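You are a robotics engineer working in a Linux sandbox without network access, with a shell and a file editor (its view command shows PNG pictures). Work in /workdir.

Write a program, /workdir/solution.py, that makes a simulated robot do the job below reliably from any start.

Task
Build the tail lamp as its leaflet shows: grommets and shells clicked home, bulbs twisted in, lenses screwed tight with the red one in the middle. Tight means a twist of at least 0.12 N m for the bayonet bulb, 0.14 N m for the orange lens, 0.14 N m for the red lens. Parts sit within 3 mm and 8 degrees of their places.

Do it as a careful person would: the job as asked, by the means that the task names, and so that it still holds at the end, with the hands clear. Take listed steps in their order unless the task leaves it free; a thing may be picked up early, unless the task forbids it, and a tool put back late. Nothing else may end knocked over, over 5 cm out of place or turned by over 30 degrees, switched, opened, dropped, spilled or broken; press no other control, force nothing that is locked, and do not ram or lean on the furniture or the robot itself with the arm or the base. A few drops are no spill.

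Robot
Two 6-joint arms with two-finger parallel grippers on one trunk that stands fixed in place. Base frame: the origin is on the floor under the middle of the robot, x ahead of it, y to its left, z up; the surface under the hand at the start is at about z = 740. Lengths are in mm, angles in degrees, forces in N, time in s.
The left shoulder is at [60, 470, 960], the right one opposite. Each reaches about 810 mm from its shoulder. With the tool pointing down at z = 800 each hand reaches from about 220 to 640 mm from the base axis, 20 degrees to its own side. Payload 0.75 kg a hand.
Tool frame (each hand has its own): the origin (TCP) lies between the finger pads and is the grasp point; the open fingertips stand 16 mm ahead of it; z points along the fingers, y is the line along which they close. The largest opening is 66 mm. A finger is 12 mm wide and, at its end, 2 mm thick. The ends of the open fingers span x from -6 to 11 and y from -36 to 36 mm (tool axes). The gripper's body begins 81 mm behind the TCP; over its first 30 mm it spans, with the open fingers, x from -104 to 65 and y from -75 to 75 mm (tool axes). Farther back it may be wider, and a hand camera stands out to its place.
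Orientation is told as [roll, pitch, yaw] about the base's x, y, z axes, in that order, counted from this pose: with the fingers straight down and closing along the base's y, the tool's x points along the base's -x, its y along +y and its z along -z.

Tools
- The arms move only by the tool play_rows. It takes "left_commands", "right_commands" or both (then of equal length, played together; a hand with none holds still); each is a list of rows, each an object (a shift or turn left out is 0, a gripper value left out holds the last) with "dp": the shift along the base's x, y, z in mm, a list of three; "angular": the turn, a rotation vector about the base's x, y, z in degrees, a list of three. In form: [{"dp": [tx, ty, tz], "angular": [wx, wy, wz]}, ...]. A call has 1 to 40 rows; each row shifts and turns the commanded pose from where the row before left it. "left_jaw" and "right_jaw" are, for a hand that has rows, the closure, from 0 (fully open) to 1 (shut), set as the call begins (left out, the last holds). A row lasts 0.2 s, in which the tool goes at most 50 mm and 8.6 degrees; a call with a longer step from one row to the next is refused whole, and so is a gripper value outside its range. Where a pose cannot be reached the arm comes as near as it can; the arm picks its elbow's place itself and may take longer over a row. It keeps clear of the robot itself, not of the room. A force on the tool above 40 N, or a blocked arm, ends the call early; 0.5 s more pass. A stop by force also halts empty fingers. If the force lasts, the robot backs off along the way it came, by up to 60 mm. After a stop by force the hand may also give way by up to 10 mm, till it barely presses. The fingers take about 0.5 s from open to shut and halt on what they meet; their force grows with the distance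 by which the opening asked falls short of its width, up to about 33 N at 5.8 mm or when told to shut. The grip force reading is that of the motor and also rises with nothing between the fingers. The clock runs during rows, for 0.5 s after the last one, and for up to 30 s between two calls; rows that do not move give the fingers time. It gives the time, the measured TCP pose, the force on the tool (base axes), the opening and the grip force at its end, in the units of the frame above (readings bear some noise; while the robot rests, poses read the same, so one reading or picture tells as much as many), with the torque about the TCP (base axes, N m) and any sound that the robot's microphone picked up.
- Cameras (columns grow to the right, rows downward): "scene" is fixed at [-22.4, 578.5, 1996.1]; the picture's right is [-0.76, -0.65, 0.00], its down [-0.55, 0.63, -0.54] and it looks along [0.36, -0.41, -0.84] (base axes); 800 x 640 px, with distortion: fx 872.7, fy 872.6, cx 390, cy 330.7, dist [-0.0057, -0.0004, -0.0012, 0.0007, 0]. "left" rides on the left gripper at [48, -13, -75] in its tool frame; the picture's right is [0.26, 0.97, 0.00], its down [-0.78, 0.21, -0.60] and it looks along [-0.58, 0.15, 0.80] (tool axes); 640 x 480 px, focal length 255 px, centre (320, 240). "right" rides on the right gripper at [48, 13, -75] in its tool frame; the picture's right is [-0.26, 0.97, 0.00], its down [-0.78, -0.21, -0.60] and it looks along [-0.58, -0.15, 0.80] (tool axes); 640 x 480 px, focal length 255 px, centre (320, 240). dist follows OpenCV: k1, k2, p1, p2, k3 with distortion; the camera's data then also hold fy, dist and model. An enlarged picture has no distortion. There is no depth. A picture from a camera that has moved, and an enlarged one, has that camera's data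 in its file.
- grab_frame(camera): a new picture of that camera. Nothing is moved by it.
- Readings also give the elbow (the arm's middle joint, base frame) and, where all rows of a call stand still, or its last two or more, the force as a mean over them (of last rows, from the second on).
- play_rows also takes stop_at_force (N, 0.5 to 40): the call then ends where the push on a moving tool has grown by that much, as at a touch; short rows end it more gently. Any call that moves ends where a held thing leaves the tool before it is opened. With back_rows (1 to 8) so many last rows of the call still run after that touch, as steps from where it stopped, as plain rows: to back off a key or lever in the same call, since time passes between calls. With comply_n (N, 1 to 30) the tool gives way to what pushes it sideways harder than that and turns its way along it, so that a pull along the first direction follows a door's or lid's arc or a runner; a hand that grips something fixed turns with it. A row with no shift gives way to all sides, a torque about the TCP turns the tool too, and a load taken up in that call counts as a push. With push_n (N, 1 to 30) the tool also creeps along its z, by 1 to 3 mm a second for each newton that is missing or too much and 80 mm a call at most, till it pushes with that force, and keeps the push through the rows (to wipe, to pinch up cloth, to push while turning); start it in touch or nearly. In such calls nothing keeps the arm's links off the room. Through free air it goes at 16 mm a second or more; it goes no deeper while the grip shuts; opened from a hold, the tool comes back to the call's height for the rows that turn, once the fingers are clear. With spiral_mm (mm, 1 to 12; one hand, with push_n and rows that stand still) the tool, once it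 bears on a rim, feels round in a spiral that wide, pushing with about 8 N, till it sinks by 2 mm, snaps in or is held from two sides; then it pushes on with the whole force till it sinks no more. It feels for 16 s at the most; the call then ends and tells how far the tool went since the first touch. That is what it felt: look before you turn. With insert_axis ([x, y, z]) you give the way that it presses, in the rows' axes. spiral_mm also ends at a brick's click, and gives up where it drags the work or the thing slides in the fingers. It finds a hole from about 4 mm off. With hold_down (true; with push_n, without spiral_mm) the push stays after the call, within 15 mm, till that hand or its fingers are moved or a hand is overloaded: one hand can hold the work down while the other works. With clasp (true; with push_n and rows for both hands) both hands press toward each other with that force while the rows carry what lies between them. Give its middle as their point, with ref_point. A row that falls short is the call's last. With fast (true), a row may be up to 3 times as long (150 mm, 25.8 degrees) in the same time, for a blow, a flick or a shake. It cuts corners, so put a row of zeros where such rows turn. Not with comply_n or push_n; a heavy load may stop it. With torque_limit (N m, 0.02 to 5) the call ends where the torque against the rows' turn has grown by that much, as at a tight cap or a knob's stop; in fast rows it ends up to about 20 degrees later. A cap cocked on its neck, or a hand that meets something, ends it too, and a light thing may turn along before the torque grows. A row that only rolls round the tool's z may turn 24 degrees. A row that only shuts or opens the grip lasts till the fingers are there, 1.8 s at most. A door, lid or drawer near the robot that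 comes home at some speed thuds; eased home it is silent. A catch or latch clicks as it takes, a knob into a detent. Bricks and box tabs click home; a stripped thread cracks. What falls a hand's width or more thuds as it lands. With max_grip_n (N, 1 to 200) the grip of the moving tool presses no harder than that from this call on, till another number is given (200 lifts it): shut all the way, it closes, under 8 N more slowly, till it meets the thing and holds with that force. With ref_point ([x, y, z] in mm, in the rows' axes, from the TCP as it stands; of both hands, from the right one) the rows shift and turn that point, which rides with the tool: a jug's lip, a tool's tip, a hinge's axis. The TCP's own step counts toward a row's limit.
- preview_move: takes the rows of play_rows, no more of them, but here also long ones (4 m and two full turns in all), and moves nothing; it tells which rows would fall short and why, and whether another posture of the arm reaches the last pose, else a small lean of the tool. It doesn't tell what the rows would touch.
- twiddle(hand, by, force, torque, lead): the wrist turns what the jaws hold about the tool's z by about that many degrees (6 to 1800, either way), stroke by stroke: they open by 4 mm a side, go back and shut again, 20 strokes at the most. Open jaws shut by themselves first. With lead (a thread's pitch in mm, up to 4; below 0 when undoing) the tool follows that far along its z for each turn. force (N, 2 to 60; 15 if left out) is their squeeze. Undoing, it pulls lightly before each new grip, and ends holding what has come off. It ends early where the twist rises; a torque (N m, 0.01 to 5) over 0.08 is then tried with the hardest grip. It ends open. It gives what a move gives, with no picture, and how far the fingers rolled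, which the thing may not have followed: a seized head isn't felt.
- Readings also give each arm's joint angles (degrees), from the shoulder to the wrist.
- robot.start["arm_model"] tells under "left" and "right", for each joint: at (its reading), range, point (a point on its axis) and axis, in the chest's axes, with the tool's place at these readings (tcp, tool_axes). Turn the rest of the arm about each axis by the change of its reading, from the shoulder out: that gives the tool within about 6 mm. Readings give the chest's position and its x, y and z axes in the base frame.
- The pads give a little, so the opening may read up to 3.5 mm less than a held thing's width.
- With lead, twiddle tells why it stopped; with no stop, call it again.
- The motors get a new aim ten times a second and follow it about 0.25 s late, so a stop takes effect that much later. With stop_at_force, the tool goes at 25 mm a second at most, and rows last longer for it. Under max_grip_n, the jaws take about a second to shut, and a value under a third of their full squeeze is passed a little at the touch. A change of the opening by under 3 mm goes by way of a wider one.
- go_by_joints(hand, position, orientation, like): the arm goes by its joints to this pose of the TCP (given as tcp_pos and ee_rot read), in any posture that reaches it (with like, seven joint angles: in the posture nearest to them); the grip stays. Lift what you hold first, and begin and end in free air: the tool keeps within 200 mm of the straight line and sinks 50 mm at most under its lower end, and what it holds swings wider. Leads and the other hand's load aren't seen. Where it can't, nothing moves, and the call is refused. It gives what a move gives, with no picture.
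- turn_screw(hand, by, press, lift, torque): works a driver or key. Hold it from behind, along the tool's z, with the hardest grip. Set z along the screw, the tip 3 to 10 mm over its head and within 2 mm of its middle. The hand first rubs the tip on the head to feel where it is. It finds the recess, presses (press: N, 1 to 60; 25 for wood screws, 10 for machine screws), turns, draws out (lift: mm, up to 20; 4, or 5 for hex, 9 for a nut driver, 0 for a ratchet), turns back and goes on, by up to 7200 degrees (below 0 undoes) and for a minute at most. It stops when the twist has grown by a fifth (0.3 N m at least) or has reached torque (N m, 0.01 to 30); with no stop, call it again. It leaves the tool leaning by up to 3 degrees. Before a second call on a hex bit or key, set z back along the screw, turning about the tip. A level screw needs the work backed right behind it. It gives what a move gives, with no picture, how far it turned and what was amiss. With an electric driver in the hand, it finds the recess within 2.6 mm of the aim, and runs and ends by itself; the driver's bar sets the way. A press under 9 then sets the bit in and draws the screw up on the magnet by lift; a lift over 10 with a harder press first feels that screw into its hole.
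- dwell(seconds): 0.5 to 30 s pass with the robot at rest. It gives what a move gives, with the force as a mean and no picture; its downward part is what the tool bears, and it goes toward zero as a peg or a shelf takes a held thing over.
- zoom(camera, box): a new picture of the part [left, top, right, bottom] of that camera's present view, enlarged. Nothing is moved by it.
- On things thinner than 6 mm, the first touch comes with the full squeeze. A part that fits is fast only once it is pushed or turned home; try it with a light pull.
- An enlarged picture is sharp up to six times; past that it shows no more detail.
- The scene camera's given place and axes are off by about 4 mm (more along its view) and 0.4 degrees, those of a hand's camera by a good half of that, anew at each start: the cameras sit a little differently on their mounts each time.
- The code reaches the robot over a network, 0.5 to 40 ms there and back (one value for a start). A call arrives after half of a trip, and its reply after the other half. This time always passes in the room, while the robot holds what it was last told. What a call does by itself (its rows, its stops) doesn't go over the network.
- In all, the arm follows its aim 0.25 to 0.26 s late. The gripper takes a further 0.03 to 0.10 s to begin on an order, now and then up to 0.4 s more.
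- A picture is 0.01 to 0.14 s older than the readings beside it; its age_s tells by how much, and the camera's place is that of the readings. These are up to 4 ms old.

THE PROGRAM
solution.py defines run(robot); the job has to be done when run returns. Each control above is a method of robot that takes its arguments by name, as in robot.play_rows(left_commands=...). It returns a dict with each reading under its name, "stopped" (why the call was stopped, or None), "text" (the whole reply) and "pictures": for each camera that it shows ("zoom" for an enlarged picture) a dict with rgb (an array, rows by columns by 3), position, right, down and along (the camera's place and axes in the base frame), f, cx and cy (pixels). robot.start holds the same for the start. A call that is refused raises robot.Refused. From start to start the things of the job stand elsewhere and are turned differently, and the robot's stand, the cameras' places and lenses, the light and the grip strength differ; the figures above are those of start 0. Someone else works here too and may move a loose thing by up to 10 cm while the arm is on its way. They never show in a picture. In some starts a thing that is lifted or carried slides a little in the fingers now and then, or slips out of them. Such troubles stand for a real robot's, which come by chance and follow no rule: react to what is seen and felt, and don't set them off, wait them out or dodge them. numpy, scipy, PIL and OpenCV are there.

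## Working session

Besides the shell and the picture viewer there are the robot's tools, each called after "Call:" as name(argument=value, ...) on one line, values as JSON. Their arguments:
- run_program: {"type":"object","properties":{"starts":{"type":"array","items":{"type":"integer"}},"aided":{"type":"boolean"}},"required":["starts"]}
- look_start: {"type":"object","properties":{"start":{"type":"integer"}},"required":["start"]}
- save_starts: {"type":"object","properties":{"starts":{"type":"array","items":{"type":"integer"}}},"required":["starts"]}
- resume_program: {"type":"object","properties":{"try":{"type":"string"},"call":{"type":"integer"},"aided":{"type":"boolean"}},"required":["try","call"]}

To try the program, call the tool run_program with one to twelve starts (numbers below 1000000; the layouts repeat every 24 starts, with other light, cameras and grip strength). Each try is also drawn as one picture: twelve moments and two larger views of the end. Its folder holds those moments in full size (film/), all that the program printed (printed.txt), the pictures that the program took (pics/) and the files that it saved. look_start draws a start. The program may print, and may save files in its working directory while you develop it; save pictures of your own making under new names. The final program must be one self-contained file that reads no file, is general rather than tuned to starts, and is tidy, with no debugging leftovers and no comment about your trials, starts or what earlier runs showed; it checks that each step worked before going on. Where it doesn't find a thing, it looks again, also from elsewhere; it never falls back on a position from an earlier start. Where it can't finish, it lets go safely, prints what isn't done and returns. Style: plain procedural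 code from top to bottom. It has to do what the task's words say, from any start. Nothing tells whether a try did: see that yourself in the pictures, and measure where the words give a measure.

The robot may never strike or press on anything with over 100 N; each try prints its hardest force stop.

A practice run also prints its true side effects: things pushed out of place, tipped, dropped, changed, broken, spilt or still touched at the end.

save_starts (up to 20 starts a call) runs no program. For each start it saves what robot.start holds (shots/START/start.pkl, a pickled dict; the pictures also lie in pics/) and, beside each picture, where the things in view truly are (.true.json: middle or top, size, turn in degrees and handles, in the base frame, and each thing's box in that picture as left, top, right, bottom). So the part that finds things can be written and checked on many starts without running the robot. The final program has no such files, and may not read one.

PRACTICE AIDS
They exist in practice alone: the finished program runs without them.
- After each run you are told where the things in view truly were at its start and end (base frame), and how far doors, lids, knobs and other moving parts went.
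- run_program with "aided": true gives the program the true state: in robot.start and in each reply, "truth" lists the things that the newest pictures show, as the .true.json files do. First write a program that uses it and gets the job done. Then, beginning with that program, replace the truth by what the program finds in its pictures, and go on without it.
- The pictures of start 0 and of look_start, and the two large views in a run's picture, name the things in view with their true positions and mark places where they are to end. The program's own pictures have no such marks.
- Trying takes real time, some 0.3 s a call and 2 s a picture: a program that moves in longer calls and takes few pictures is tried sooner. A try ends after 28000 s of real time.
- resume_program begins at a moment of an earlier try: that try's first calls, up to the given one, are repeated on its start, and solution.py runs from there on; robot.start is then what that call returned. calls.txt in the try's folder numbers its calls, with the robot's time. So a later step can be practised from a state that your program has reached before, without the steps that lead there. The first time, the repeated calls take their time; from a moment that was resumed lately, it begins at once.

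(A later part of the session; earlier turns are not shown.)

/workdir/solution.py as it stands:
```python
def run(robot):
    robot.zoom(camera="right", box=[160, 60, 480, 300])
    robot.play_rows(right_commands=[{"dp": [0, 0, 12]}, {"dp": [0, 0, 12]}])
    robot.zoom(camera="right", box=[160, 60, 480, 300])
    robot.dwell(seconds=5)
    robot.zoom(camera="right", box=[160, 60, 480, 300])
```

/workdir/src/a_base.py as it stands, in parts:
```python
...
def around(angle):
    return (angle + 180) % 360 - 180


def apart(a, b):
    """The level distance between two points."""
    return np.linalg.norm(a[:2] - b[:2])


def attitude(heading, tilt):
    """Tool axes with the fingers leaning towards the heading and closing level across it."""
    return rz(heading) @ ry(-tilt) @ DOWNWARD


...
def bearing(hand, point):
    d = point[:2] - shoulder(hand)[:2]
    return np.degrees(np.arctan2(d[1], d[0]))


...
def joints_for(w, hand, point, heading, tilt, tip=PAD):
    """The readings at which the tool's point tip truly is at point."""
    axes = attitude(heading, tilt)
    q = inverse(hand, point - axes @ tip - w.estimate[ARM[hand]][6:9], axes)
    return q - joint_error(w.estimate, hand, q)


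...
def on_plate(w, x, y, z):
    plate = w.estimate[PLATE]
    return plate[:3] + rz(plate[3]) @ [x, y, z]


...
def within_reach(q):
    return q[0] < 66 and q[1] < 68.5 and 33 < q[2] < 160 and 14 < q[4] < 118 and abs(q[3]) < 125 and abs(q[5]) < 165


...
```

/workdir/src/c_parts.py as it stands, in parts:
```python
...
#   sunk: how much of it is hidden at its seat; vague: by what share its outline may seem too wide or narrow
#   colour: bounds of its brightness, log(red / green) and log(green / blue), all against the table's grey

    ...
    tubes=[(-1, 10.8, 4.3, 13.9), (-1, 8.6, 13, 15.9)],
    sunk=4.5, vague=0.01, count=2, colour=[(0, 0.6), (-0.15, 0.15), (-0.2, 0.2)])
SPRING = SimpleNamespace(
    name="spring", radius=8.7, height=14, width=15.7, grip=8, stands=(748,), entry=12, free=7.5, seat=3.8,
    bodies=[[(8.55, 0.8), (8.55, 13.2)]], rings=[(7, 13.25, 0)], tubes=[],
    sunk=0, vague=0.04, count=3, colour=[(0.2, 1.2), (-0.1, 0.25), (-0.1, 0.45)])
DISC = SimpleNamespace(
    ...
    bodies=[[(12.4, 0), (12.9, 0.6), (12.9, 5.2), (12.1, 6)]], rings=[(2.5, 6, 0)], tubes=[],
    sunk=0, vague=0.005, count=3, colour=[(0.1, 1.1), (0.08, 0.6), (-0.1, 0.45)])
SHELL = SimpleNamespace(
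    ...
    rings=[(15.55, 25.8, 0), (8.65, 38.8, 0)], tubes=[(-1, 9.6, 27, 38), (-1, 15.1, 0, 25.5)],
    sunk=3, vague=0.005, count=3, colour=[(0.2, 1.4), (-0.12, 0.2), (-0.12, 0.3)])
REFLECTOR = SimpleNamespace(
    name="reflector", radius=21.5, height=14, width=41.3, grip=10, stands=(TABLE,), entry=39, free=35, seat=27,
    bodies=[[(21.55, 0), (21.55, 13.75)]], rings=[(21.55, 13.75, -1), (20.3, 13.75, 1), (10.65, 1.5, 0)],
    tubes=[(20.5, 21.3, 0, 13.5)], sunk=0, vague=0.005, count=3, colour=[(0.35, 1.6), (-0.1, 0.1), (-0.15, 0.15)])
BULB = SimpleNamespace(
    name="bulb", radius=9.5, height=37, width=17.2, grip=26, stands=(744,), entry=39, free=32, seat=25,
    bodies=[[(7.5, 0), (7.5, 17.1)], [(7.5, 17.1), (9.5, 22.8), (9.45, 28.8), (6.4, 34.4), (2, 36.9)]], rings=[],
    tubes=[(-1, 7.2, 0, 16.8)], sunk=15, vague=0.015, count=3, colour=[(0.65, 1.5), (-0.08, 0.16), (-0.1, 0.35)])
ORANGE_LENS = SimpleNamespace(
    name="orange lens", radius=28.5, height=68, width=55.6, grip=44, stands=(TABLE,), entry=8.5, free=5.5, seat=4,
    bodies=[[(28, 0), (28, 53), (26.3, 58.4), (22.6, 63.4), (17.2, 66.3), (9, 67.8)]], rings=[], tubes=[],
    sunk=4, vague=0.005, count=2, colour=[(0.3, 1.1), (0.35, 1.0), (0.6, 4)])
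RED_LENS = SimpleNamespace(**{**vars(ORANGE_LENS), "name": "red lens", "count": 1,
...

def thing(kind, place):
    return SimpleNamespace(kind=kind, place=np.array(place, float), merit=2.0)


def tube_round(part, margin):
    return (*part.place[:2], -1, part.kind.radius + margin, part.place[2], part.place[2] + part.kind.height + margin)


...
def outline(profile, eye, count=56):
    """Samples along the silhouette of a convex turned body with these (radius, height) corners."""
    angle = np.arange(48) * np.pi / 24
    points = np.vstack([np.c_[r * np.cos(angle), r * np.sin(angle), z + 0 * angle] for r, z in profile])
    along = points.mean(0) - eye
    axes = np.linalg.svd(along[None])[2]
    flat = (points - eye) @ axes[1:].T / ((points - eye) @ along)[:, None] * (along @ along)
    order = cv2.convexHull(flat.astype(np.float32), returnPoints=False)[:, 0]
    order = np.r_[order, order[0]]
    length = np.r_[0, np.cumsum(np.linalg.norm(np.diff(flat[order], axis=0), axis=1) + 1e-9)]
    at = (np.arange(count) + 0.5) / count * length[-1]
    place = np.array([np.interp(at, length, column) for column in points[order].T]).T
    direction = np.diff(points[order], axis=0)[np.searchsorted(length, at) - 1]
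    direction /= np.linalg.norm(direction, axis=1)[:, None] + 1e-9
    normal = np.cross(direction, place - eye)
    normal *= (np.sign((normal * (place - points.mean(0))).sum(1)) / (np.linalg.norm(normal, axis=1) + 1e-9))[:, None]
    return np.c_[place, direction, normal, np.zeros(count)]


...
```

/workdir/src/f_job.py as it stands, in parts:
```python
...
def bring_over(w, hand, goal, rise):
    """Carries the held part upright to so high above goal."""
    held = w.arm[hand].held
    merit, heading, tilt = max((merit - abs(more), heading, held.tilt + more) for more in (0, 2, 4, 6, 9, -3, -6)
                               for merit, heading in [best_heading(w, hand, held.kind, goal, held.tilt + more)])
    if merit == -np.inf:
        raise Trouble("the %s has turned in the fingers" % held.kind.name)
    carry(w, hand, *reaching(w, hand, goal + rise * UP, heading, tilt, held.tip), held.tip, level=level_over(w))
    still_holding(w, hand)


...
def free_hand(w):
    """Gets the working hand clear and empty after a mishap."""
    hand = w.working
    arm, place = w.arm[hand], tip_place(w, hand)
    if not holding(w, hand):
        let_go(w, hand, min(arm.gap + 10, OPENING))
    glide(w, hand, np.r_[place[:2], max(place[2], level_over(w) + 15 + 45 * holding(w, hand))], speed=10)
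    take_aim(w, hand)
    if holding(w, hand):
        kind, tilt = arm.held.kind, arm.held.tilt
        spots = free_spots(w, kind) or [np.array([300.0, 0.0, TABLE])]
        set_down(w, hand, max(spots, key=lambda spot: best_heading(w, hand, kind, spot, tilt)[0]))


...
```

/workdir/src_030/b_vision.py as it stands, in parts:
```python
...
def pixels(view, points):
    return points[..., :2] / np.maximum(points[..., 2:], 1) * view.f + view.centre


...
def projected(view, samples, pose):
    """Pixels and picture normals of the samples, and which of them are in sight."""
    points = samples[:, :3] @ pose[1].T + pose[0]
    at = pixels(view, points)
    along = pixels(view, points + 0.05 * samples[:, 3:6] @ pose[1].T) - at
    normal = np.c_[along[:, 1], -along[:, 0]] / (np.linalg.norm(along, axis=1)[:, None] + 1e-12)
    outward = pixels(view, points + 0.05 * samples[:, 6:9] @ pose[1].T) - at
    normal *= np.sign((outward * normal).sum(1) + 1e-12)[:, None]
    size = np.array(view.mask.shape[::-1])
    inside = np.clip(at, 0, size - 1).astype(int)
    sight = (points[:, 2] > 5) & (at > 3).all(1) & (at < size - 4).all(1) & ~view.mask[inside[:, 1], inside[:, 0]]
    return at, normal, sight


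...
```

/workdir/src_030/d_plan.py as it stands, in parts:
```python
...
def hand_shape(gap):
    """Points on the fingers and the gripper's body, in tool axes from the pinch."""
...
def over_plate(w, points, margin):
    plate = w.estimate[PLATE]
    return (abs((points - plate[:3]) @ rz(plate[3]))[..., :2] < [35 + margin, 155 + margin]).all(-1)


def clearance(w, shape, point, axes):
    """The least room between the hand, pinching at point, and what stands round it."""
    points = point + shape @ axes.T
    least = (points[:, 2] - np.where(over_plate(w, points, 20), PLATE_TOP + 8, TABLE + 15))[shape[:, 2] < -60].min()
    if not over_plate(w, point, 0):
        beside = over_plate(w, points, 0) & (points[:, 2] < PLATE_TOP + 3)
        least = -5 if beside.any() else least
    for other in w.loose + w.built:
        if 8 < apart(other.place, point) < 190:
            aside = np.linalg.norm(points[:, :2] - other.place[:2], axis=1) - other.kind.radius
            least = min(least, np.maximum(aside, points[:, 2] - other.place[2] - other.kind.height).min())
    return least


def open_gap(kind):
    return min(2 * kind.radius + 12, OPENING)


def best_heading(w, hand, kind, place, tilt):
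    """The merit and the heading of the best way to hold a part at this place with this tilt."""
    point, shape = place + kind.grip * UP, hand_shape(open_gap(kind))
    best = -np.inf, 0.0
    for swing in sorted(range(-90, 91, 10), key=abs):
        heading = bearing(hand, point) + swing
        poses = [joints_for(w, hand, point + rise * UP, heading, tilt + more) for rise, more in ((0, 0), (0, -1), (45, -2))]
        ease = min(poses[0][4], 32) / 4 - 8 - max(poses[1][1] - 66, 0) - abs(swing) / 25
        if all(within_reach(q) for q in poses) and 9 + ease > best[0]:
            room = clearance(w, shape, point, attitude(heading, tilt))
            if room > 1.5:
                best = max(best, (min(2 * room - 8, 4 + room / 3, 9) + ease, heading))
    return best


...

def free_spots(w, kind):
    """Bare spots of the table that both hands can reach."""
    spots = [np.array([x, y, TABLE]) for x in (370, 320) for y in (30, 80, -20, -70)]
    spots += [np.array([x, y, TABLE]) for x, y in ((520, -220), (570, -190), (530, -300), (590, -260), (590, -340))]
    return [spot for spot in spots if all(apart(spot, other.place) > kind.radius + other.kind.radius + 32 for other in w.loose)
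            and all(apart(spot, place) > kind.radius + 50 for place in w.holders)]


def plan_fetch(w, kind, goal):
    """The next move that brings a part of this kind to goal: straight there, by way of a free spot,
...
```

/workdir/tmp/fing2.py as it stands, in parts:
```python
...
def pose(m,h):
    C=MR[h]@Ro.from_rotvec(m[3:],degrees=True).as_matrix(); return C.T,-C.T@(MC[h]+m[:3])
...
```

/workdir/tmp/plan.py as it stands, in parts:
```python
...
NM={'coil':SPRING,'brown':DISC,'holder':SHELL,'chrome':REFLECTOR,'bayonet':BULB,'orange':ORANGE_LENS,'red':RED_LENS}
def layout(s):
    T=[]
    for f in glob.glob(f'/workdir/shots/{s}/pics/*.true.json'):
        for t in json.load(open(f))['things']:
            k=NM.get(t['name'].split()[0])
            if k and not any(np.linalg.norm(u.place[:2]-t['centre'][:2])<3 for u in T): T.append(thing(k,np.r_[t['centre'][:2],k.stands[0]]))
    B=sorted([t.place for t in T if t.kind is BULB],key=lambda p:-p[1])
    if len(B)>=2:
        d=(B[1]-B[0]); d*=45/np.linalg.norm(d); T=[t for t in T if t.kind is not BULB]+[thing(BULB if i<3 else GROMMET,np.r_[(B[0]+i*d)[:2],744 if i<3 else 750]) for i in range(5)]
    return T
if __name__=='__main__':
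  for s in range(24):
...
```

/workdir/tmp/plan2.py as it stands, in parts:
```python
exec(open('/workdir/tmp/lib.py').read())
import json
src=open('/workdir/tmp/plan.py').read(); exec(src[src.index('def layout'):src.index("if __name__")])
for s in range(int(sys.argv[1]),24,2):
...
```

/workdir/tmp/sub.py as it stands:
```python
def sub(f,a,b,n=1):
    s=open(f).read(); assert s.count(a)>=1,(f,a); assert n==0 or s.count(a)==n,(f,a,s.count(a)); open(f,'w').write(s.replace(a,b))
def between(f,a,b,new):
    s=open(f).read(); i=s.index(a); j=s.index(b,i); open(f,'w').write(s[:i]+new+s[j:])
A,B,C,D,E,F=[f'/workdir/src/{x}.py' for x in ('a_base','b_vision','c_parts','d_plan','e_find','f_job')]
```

View /workdir/tmp/a.png

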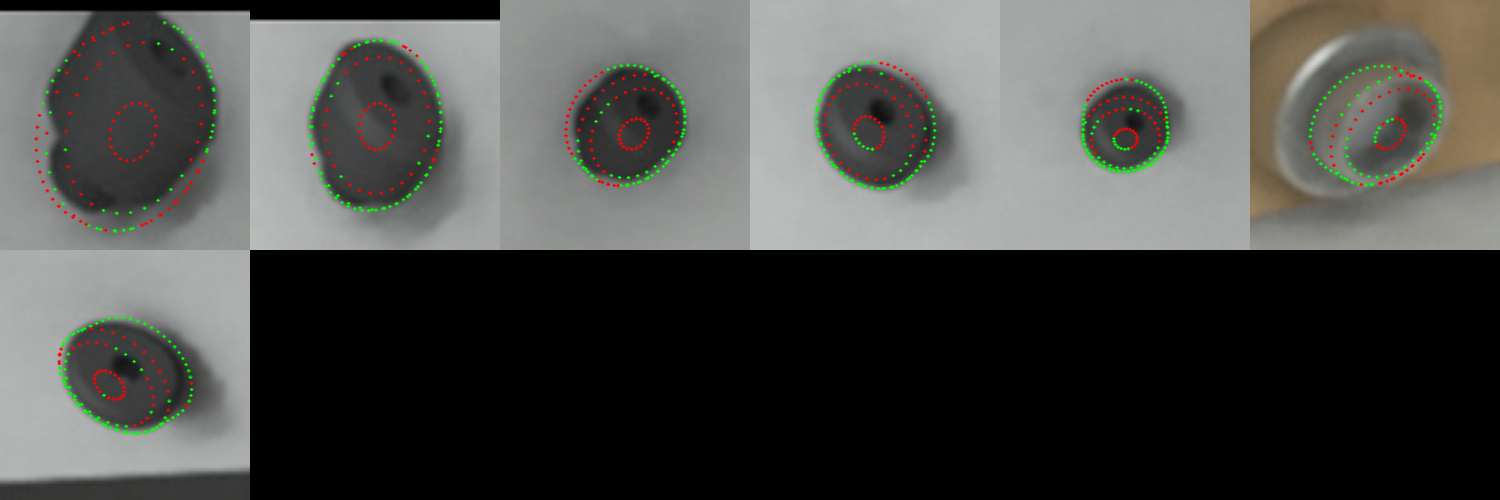

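```bash
cd /workdir && cp -r src src_033 && python3 - <<'EE'
exec(open('/workdir/tmp/sub.py').read())
# ---- parts
sub(C,'''#   colour:''','''#   toppled: by how much it leans once it has fallen over, and how high the middle of its underside then lies
#   colour:''')
sub(C,'sunk=4.5, vague=0.01, count=2,','sunk=4.5, vague=0.01, count=2, toppled=(41, 4),')
sub(C,'sunk=0, vague=0.04, count=3,','sunk=0, vague=0.04, count=3, toppled=(90, 8.5),')
sub(C,'sunk=0, vague=0.005, count=3, colour=[(0.1, 1.1)','sunk=0, vague=0.005, count=3, toppled=None, colour=[(0.1, 1.1)')
sub(C,'sunk=3, vague=0.005, count=3,','sunk=3, vague=0.005, count=3, toppled=(90, 15.5),')
sub(C,'''tubes=[(20.5, 21.3, 0, 13.5)], sunk=0, vague=0.005, count=3,''','''tubes=[(20.5, 21.3, 0, 13.5)],
    sunk=0, vague=0.005, count=3, toppled=None,''')
sub(C,'''tubes=[(-1, 7.2, 0, 16.8)], sunk=15, vague=0.015, count=3,''','''tubes=[(-1, 7.2, 0, 16.8)],
    sunk=15, vague=0.015, count=3, toppled=(85, 7.5),''')
sub(C,'sunk=4, vague=0.005, count=2,','sunk=4, vague=0.005, count=2, toppled=(90, 28),')
sub(C,'entry=12, free=7.5,','entry=12, free=6,')
sub(C,'entry=39, free=35,','entry=39, free=37,')
between(C,'def thing','def tube_round','''def thing(kind, place, toward=0.0, lean=0.0):
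    """A part with the middle of its underside at place, and its top leaning toward some heading."""
    return SimpleNamespace(kind=kind, place=np.array(place, float), toward=toward, lean=lean, merit=2.0)


def axes_of(part):
    return rz(part.toward) @ ry(part.lean)


def along(part, height):
    """The point of a part's axis so far from its underside."""
    return part.place + height * axes_of(part)[:, 2]


''')
sub(C,'''    along = points.mean(0) - eye
    axes = np.linalg.svd(along[None])[2]
    flat = (points - eye) @ axes[1:].T / ((points - eye) @ along)[:, None] * (along @ along)''','''    ray = points.mean(0) - eye
    axes = np.linalg.svd(ray[None])[2]
    flat = (points - eye) @ axes[1:].T / ((points - eye) @ ray)[:, None] * (ray @ ray)''')
sub(B,'''    along = pixels(view, points + 0.05 * samples[:, 3:6] @ pose[1].T) - at
    normal = np.c_[along[:, 1], -along[:, 0]] / (np.linalg.norm(along, axis=1)[:, None] + 1e-12)''','''    way = pixels(view, points + 0.05 * samples[:, 3:6] @ pose[1].T) - at
    normal = np.c_[way[:, 1], -way[:, 0]] / (np.linalg.norm(way, axis=1)[:, None] + 1e-12)''')
# ---- planning
sub(D,'''        if 8 < apart(other.place, point) < 190:
            aside = np.linalg.norm(points[:, :2] - other.place[:2], axis=1) - other.kind.radius''','''        middle = along(other, other.kind.grip)
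        if 8 < apart(middle, point) < 190:
            aside = np.linalg.norm(points[:, :2] - middle[:2], axis=1) - other.kind.radius''')
between(D,'def best_heading','def free_spots','''def best_heading(w, hand, kind, point, tilt, headings=None):
    """The merit and the heading of the best way to pinch a part at this point with this tilt."""
    shape, ahead = hand_shape(open_gap(kind)), bearing(hand, point)
    best = -np.inf, 0.0
    for swing in sorted(range(-90, 91, 10) if headings is None else around(np.array(headings) - ahead), key=abs):
        poses = [joints_for(w, hand, point + rise * UP, ahead + swing, tilt + more) for rise, more in ((0, 0), (0, -1), (45, -2))]
        ease = min(poses[0][4], 32) / 4 - 8 - max(poses[1][1] - 66, 0) - abs(swing) / 25
        if all(within_reach(q) for q in poses) and 9 + ease > best[0]:
            room = clearance(w, shape, point, attitude(ahead + swing, tilt))
            if room > 1.5:
                best = max(best, (min(2 * room - 8, 4 + room / 3, 9) + ease, ahead + swing))
    return best


def best_hold(w, hand, part, tilt):
    """The merit, the heading and the tilt for taking a part so that it is upright when the hand has this tilt."""
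    ways = [([part.toward], tilt - part.lean), ([part.toward + 180], tilt + part.lean)] if part.lean else [(None, tilt)]
    return max((*best_heading(w, hand, part.kind, along(part, part.kind.grip), lean, headings), lean) for headings, lean in ways)


def plan_move(w, hands, parts, goal):
    """The best way for one of the hands to take one of the parts to goal, or None."""
    best = None
    for tilt in sorted(range(-46 if any(part.lean for part in parts) else 2, 66, 3), key=abs):
        for hand in hands:
            cost = abs(tilt) / 5 + 0.5 * (hand != w.working)
            least = best.merit + cost if best else -np.inf
            at_goal = best_hold(w, hand, thing(parts[0].kind, goal), tilt)[0] if least < 9 else -np.inf
            for part in parts if at_goal > least else []:
                merit, heading, lean = best_hold(w, hand, part, tilt)
                if min(merit, at_goal) > least:
                    least = min(merit, at_goal)
                    best = SimpleNamespace(merit=least - cost, hand=hand, part=part, heading=heading, tilt=lean, goal=goal)
    return best


''')
sub(F,'for merit, heading in [best_heading(w, hand, held.kind, goal, held.tilt + more)])','for merit, heading, _ in [best_hold(w, hand, thing(held.kind, goal), held.tilt + more)])')
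sub(F,'best_heading(w, hand, kind, spot, tilt)[0]','best_hold(w, hand, thing(kind, spot), tilt)[0]')
EE
cd tmp; cat > top1.py <<'E'
exec(open('/workdir/tmp/lib.py').read())
import json
src=open('/workdir/tmp/plan.py').read(); exec(src[src.index('def layout'):src.index("if __name__")])
rng=np.random.default_rng(int(sys.argv[1]))
for k in (GROMMET,SPRING,SHELL,BULB,RED_LENS):
    out=[]
    while len(out)<24:
        s=rng.integers(24); order=[GROMMET,SPRING,DISC,SHELL,REFLECTOR,BULB,RED_LENS,ORANGE_LENS]
        L=layout(s); src_=[p for p in L if p.kind is k][0]
        w=SimpleNamespace(estimate=np.r_[np.zeros(32),495,25,766,0],loose=[p for p in L if order.index(p.kind)>order.index(k)],built=[thing(kk,[495,25+y,766+kk.seat]) for kk in order[1:order.index(k)] for y in SOCKETS],working='right'); w.holders=[p.place for p in L if p.kind.stands[0]>TABLE]
        f=rng.random(); c=src_.place*(1-f)+np.array([495,25,0])*f+np.r_[rng.normal(0,50,2),0]; c[2]=TABLE+k.toppled[1]
        p=thing(k,c,rng.uniform(0,360),k.toppled[0]); m=along(p,k.height/2)
        if over_plate(w,m,k.radius+8) or any(apart(m,o.place)<o.kind.radius+k.radius+8 for o in w.loose): continue
        w.loose.append(p); g=on_plate(w,0,0,k.seat); t0=time.time(); c=plan_fetch(w,k,g)
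        out.append('-' if not c else 'a' if c.part is not p else 'D' if c.goal is g else 'r')
    print(k.name,''.join(sorted(out)),flush=True)
E
time (python3 top1.py 1 > p0.txt & python3 top1.py 2 > p1.txt; wait); cat p0.txt p1.txt
```

```text
grommet --DDDDDDDDDDDDDDDDDaaarr
spring ----DDDDDDDDDDDDDDDDDDDD
shell -----------DDDDDDDDDDDDD
bulb ----------DDDDDDDDDDDDDr
red lens --------------------DDDD
grommet DDDDDDDDDDDDDDDDDaaarrrr
spring -----------DDDDDDDDDDDaa
shell --------DDDDDDDDDDDDDDDD
bulb -----------DDDDDDDDDDDDr
red lens --------------------DDDD
real	5m28.041s
user	10m26.120s
sys	0m0.144s
```

```bash
cd /workdir; ls; wc -l src/*.py; cat build.sh; cat final.py; cat tmp/sub.py
```

```text
build.sh
final.py
old
pics
runs
shots
solution.py
src
src_030
src_033
start0
tmp
  342 src/a_base.py
  314 src/b_vision.py
   97 src/c_parts.py
  103 src/d_plan.py
   56 src/dev.py
  210 src/e_find.py
  405 src/f_job.py
   15 src/x1.py
   28 src/x2.py
   67 src/x3.py
   21 src/x4.py
   25 src/x5.py
   36 src/x6.py
   29 src/x7.py
    6 src/xr.py
   11 src/xu.py
 1765 total
#!/bin/bash
cd /workdir; cat src/a_base.py src/b_vision.py src/c_parts.py src/d_plan.py src/e_find.py "$@" > solution.py; python3 -c "import solution"
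import re
s=''.join(open(f'/workdir/src/{f}.py').read() for f in ('a_base','b_vision','c_parts','d_plan','e_find','f_job'))
out=[]
for l in s.split('\n'):
    if re.match(r'\s*(P|study)\(',l) or l.endswith('# DEV'): continue
    if l.endswith('  # DEDENT'): l=l[4:-10]
    l=re.sub(r'^(\s*)found = (sight_plate\(w, (look|view, \(12))',r'\1\2',l)
    l=l.replace('except Trouble as trouble:','except Trouble:')
    out.append(l)
open('/workdir/solution.py','w').write('\n'.join(out))
def sub(f,a,b,n=1):
    s=open(f).read(); assert s.count(a)>=1,(f,a); assert n==0 or s.count(a)==n,(f,a,s.count(a)); open(f,'w').write(s.replace(a,b))
def between(f,a,b,new):
    s=open(f).read(); i=s.index(a); j=s.index(b,i); open(f,'w').write(s[:i]+new+s[j:])
A,B,C,D,E,F=[f'/workdir/src/{x}.py' for x in ('a_base','b_vision','c_parts','d_plan','e_find','f_job')]
```

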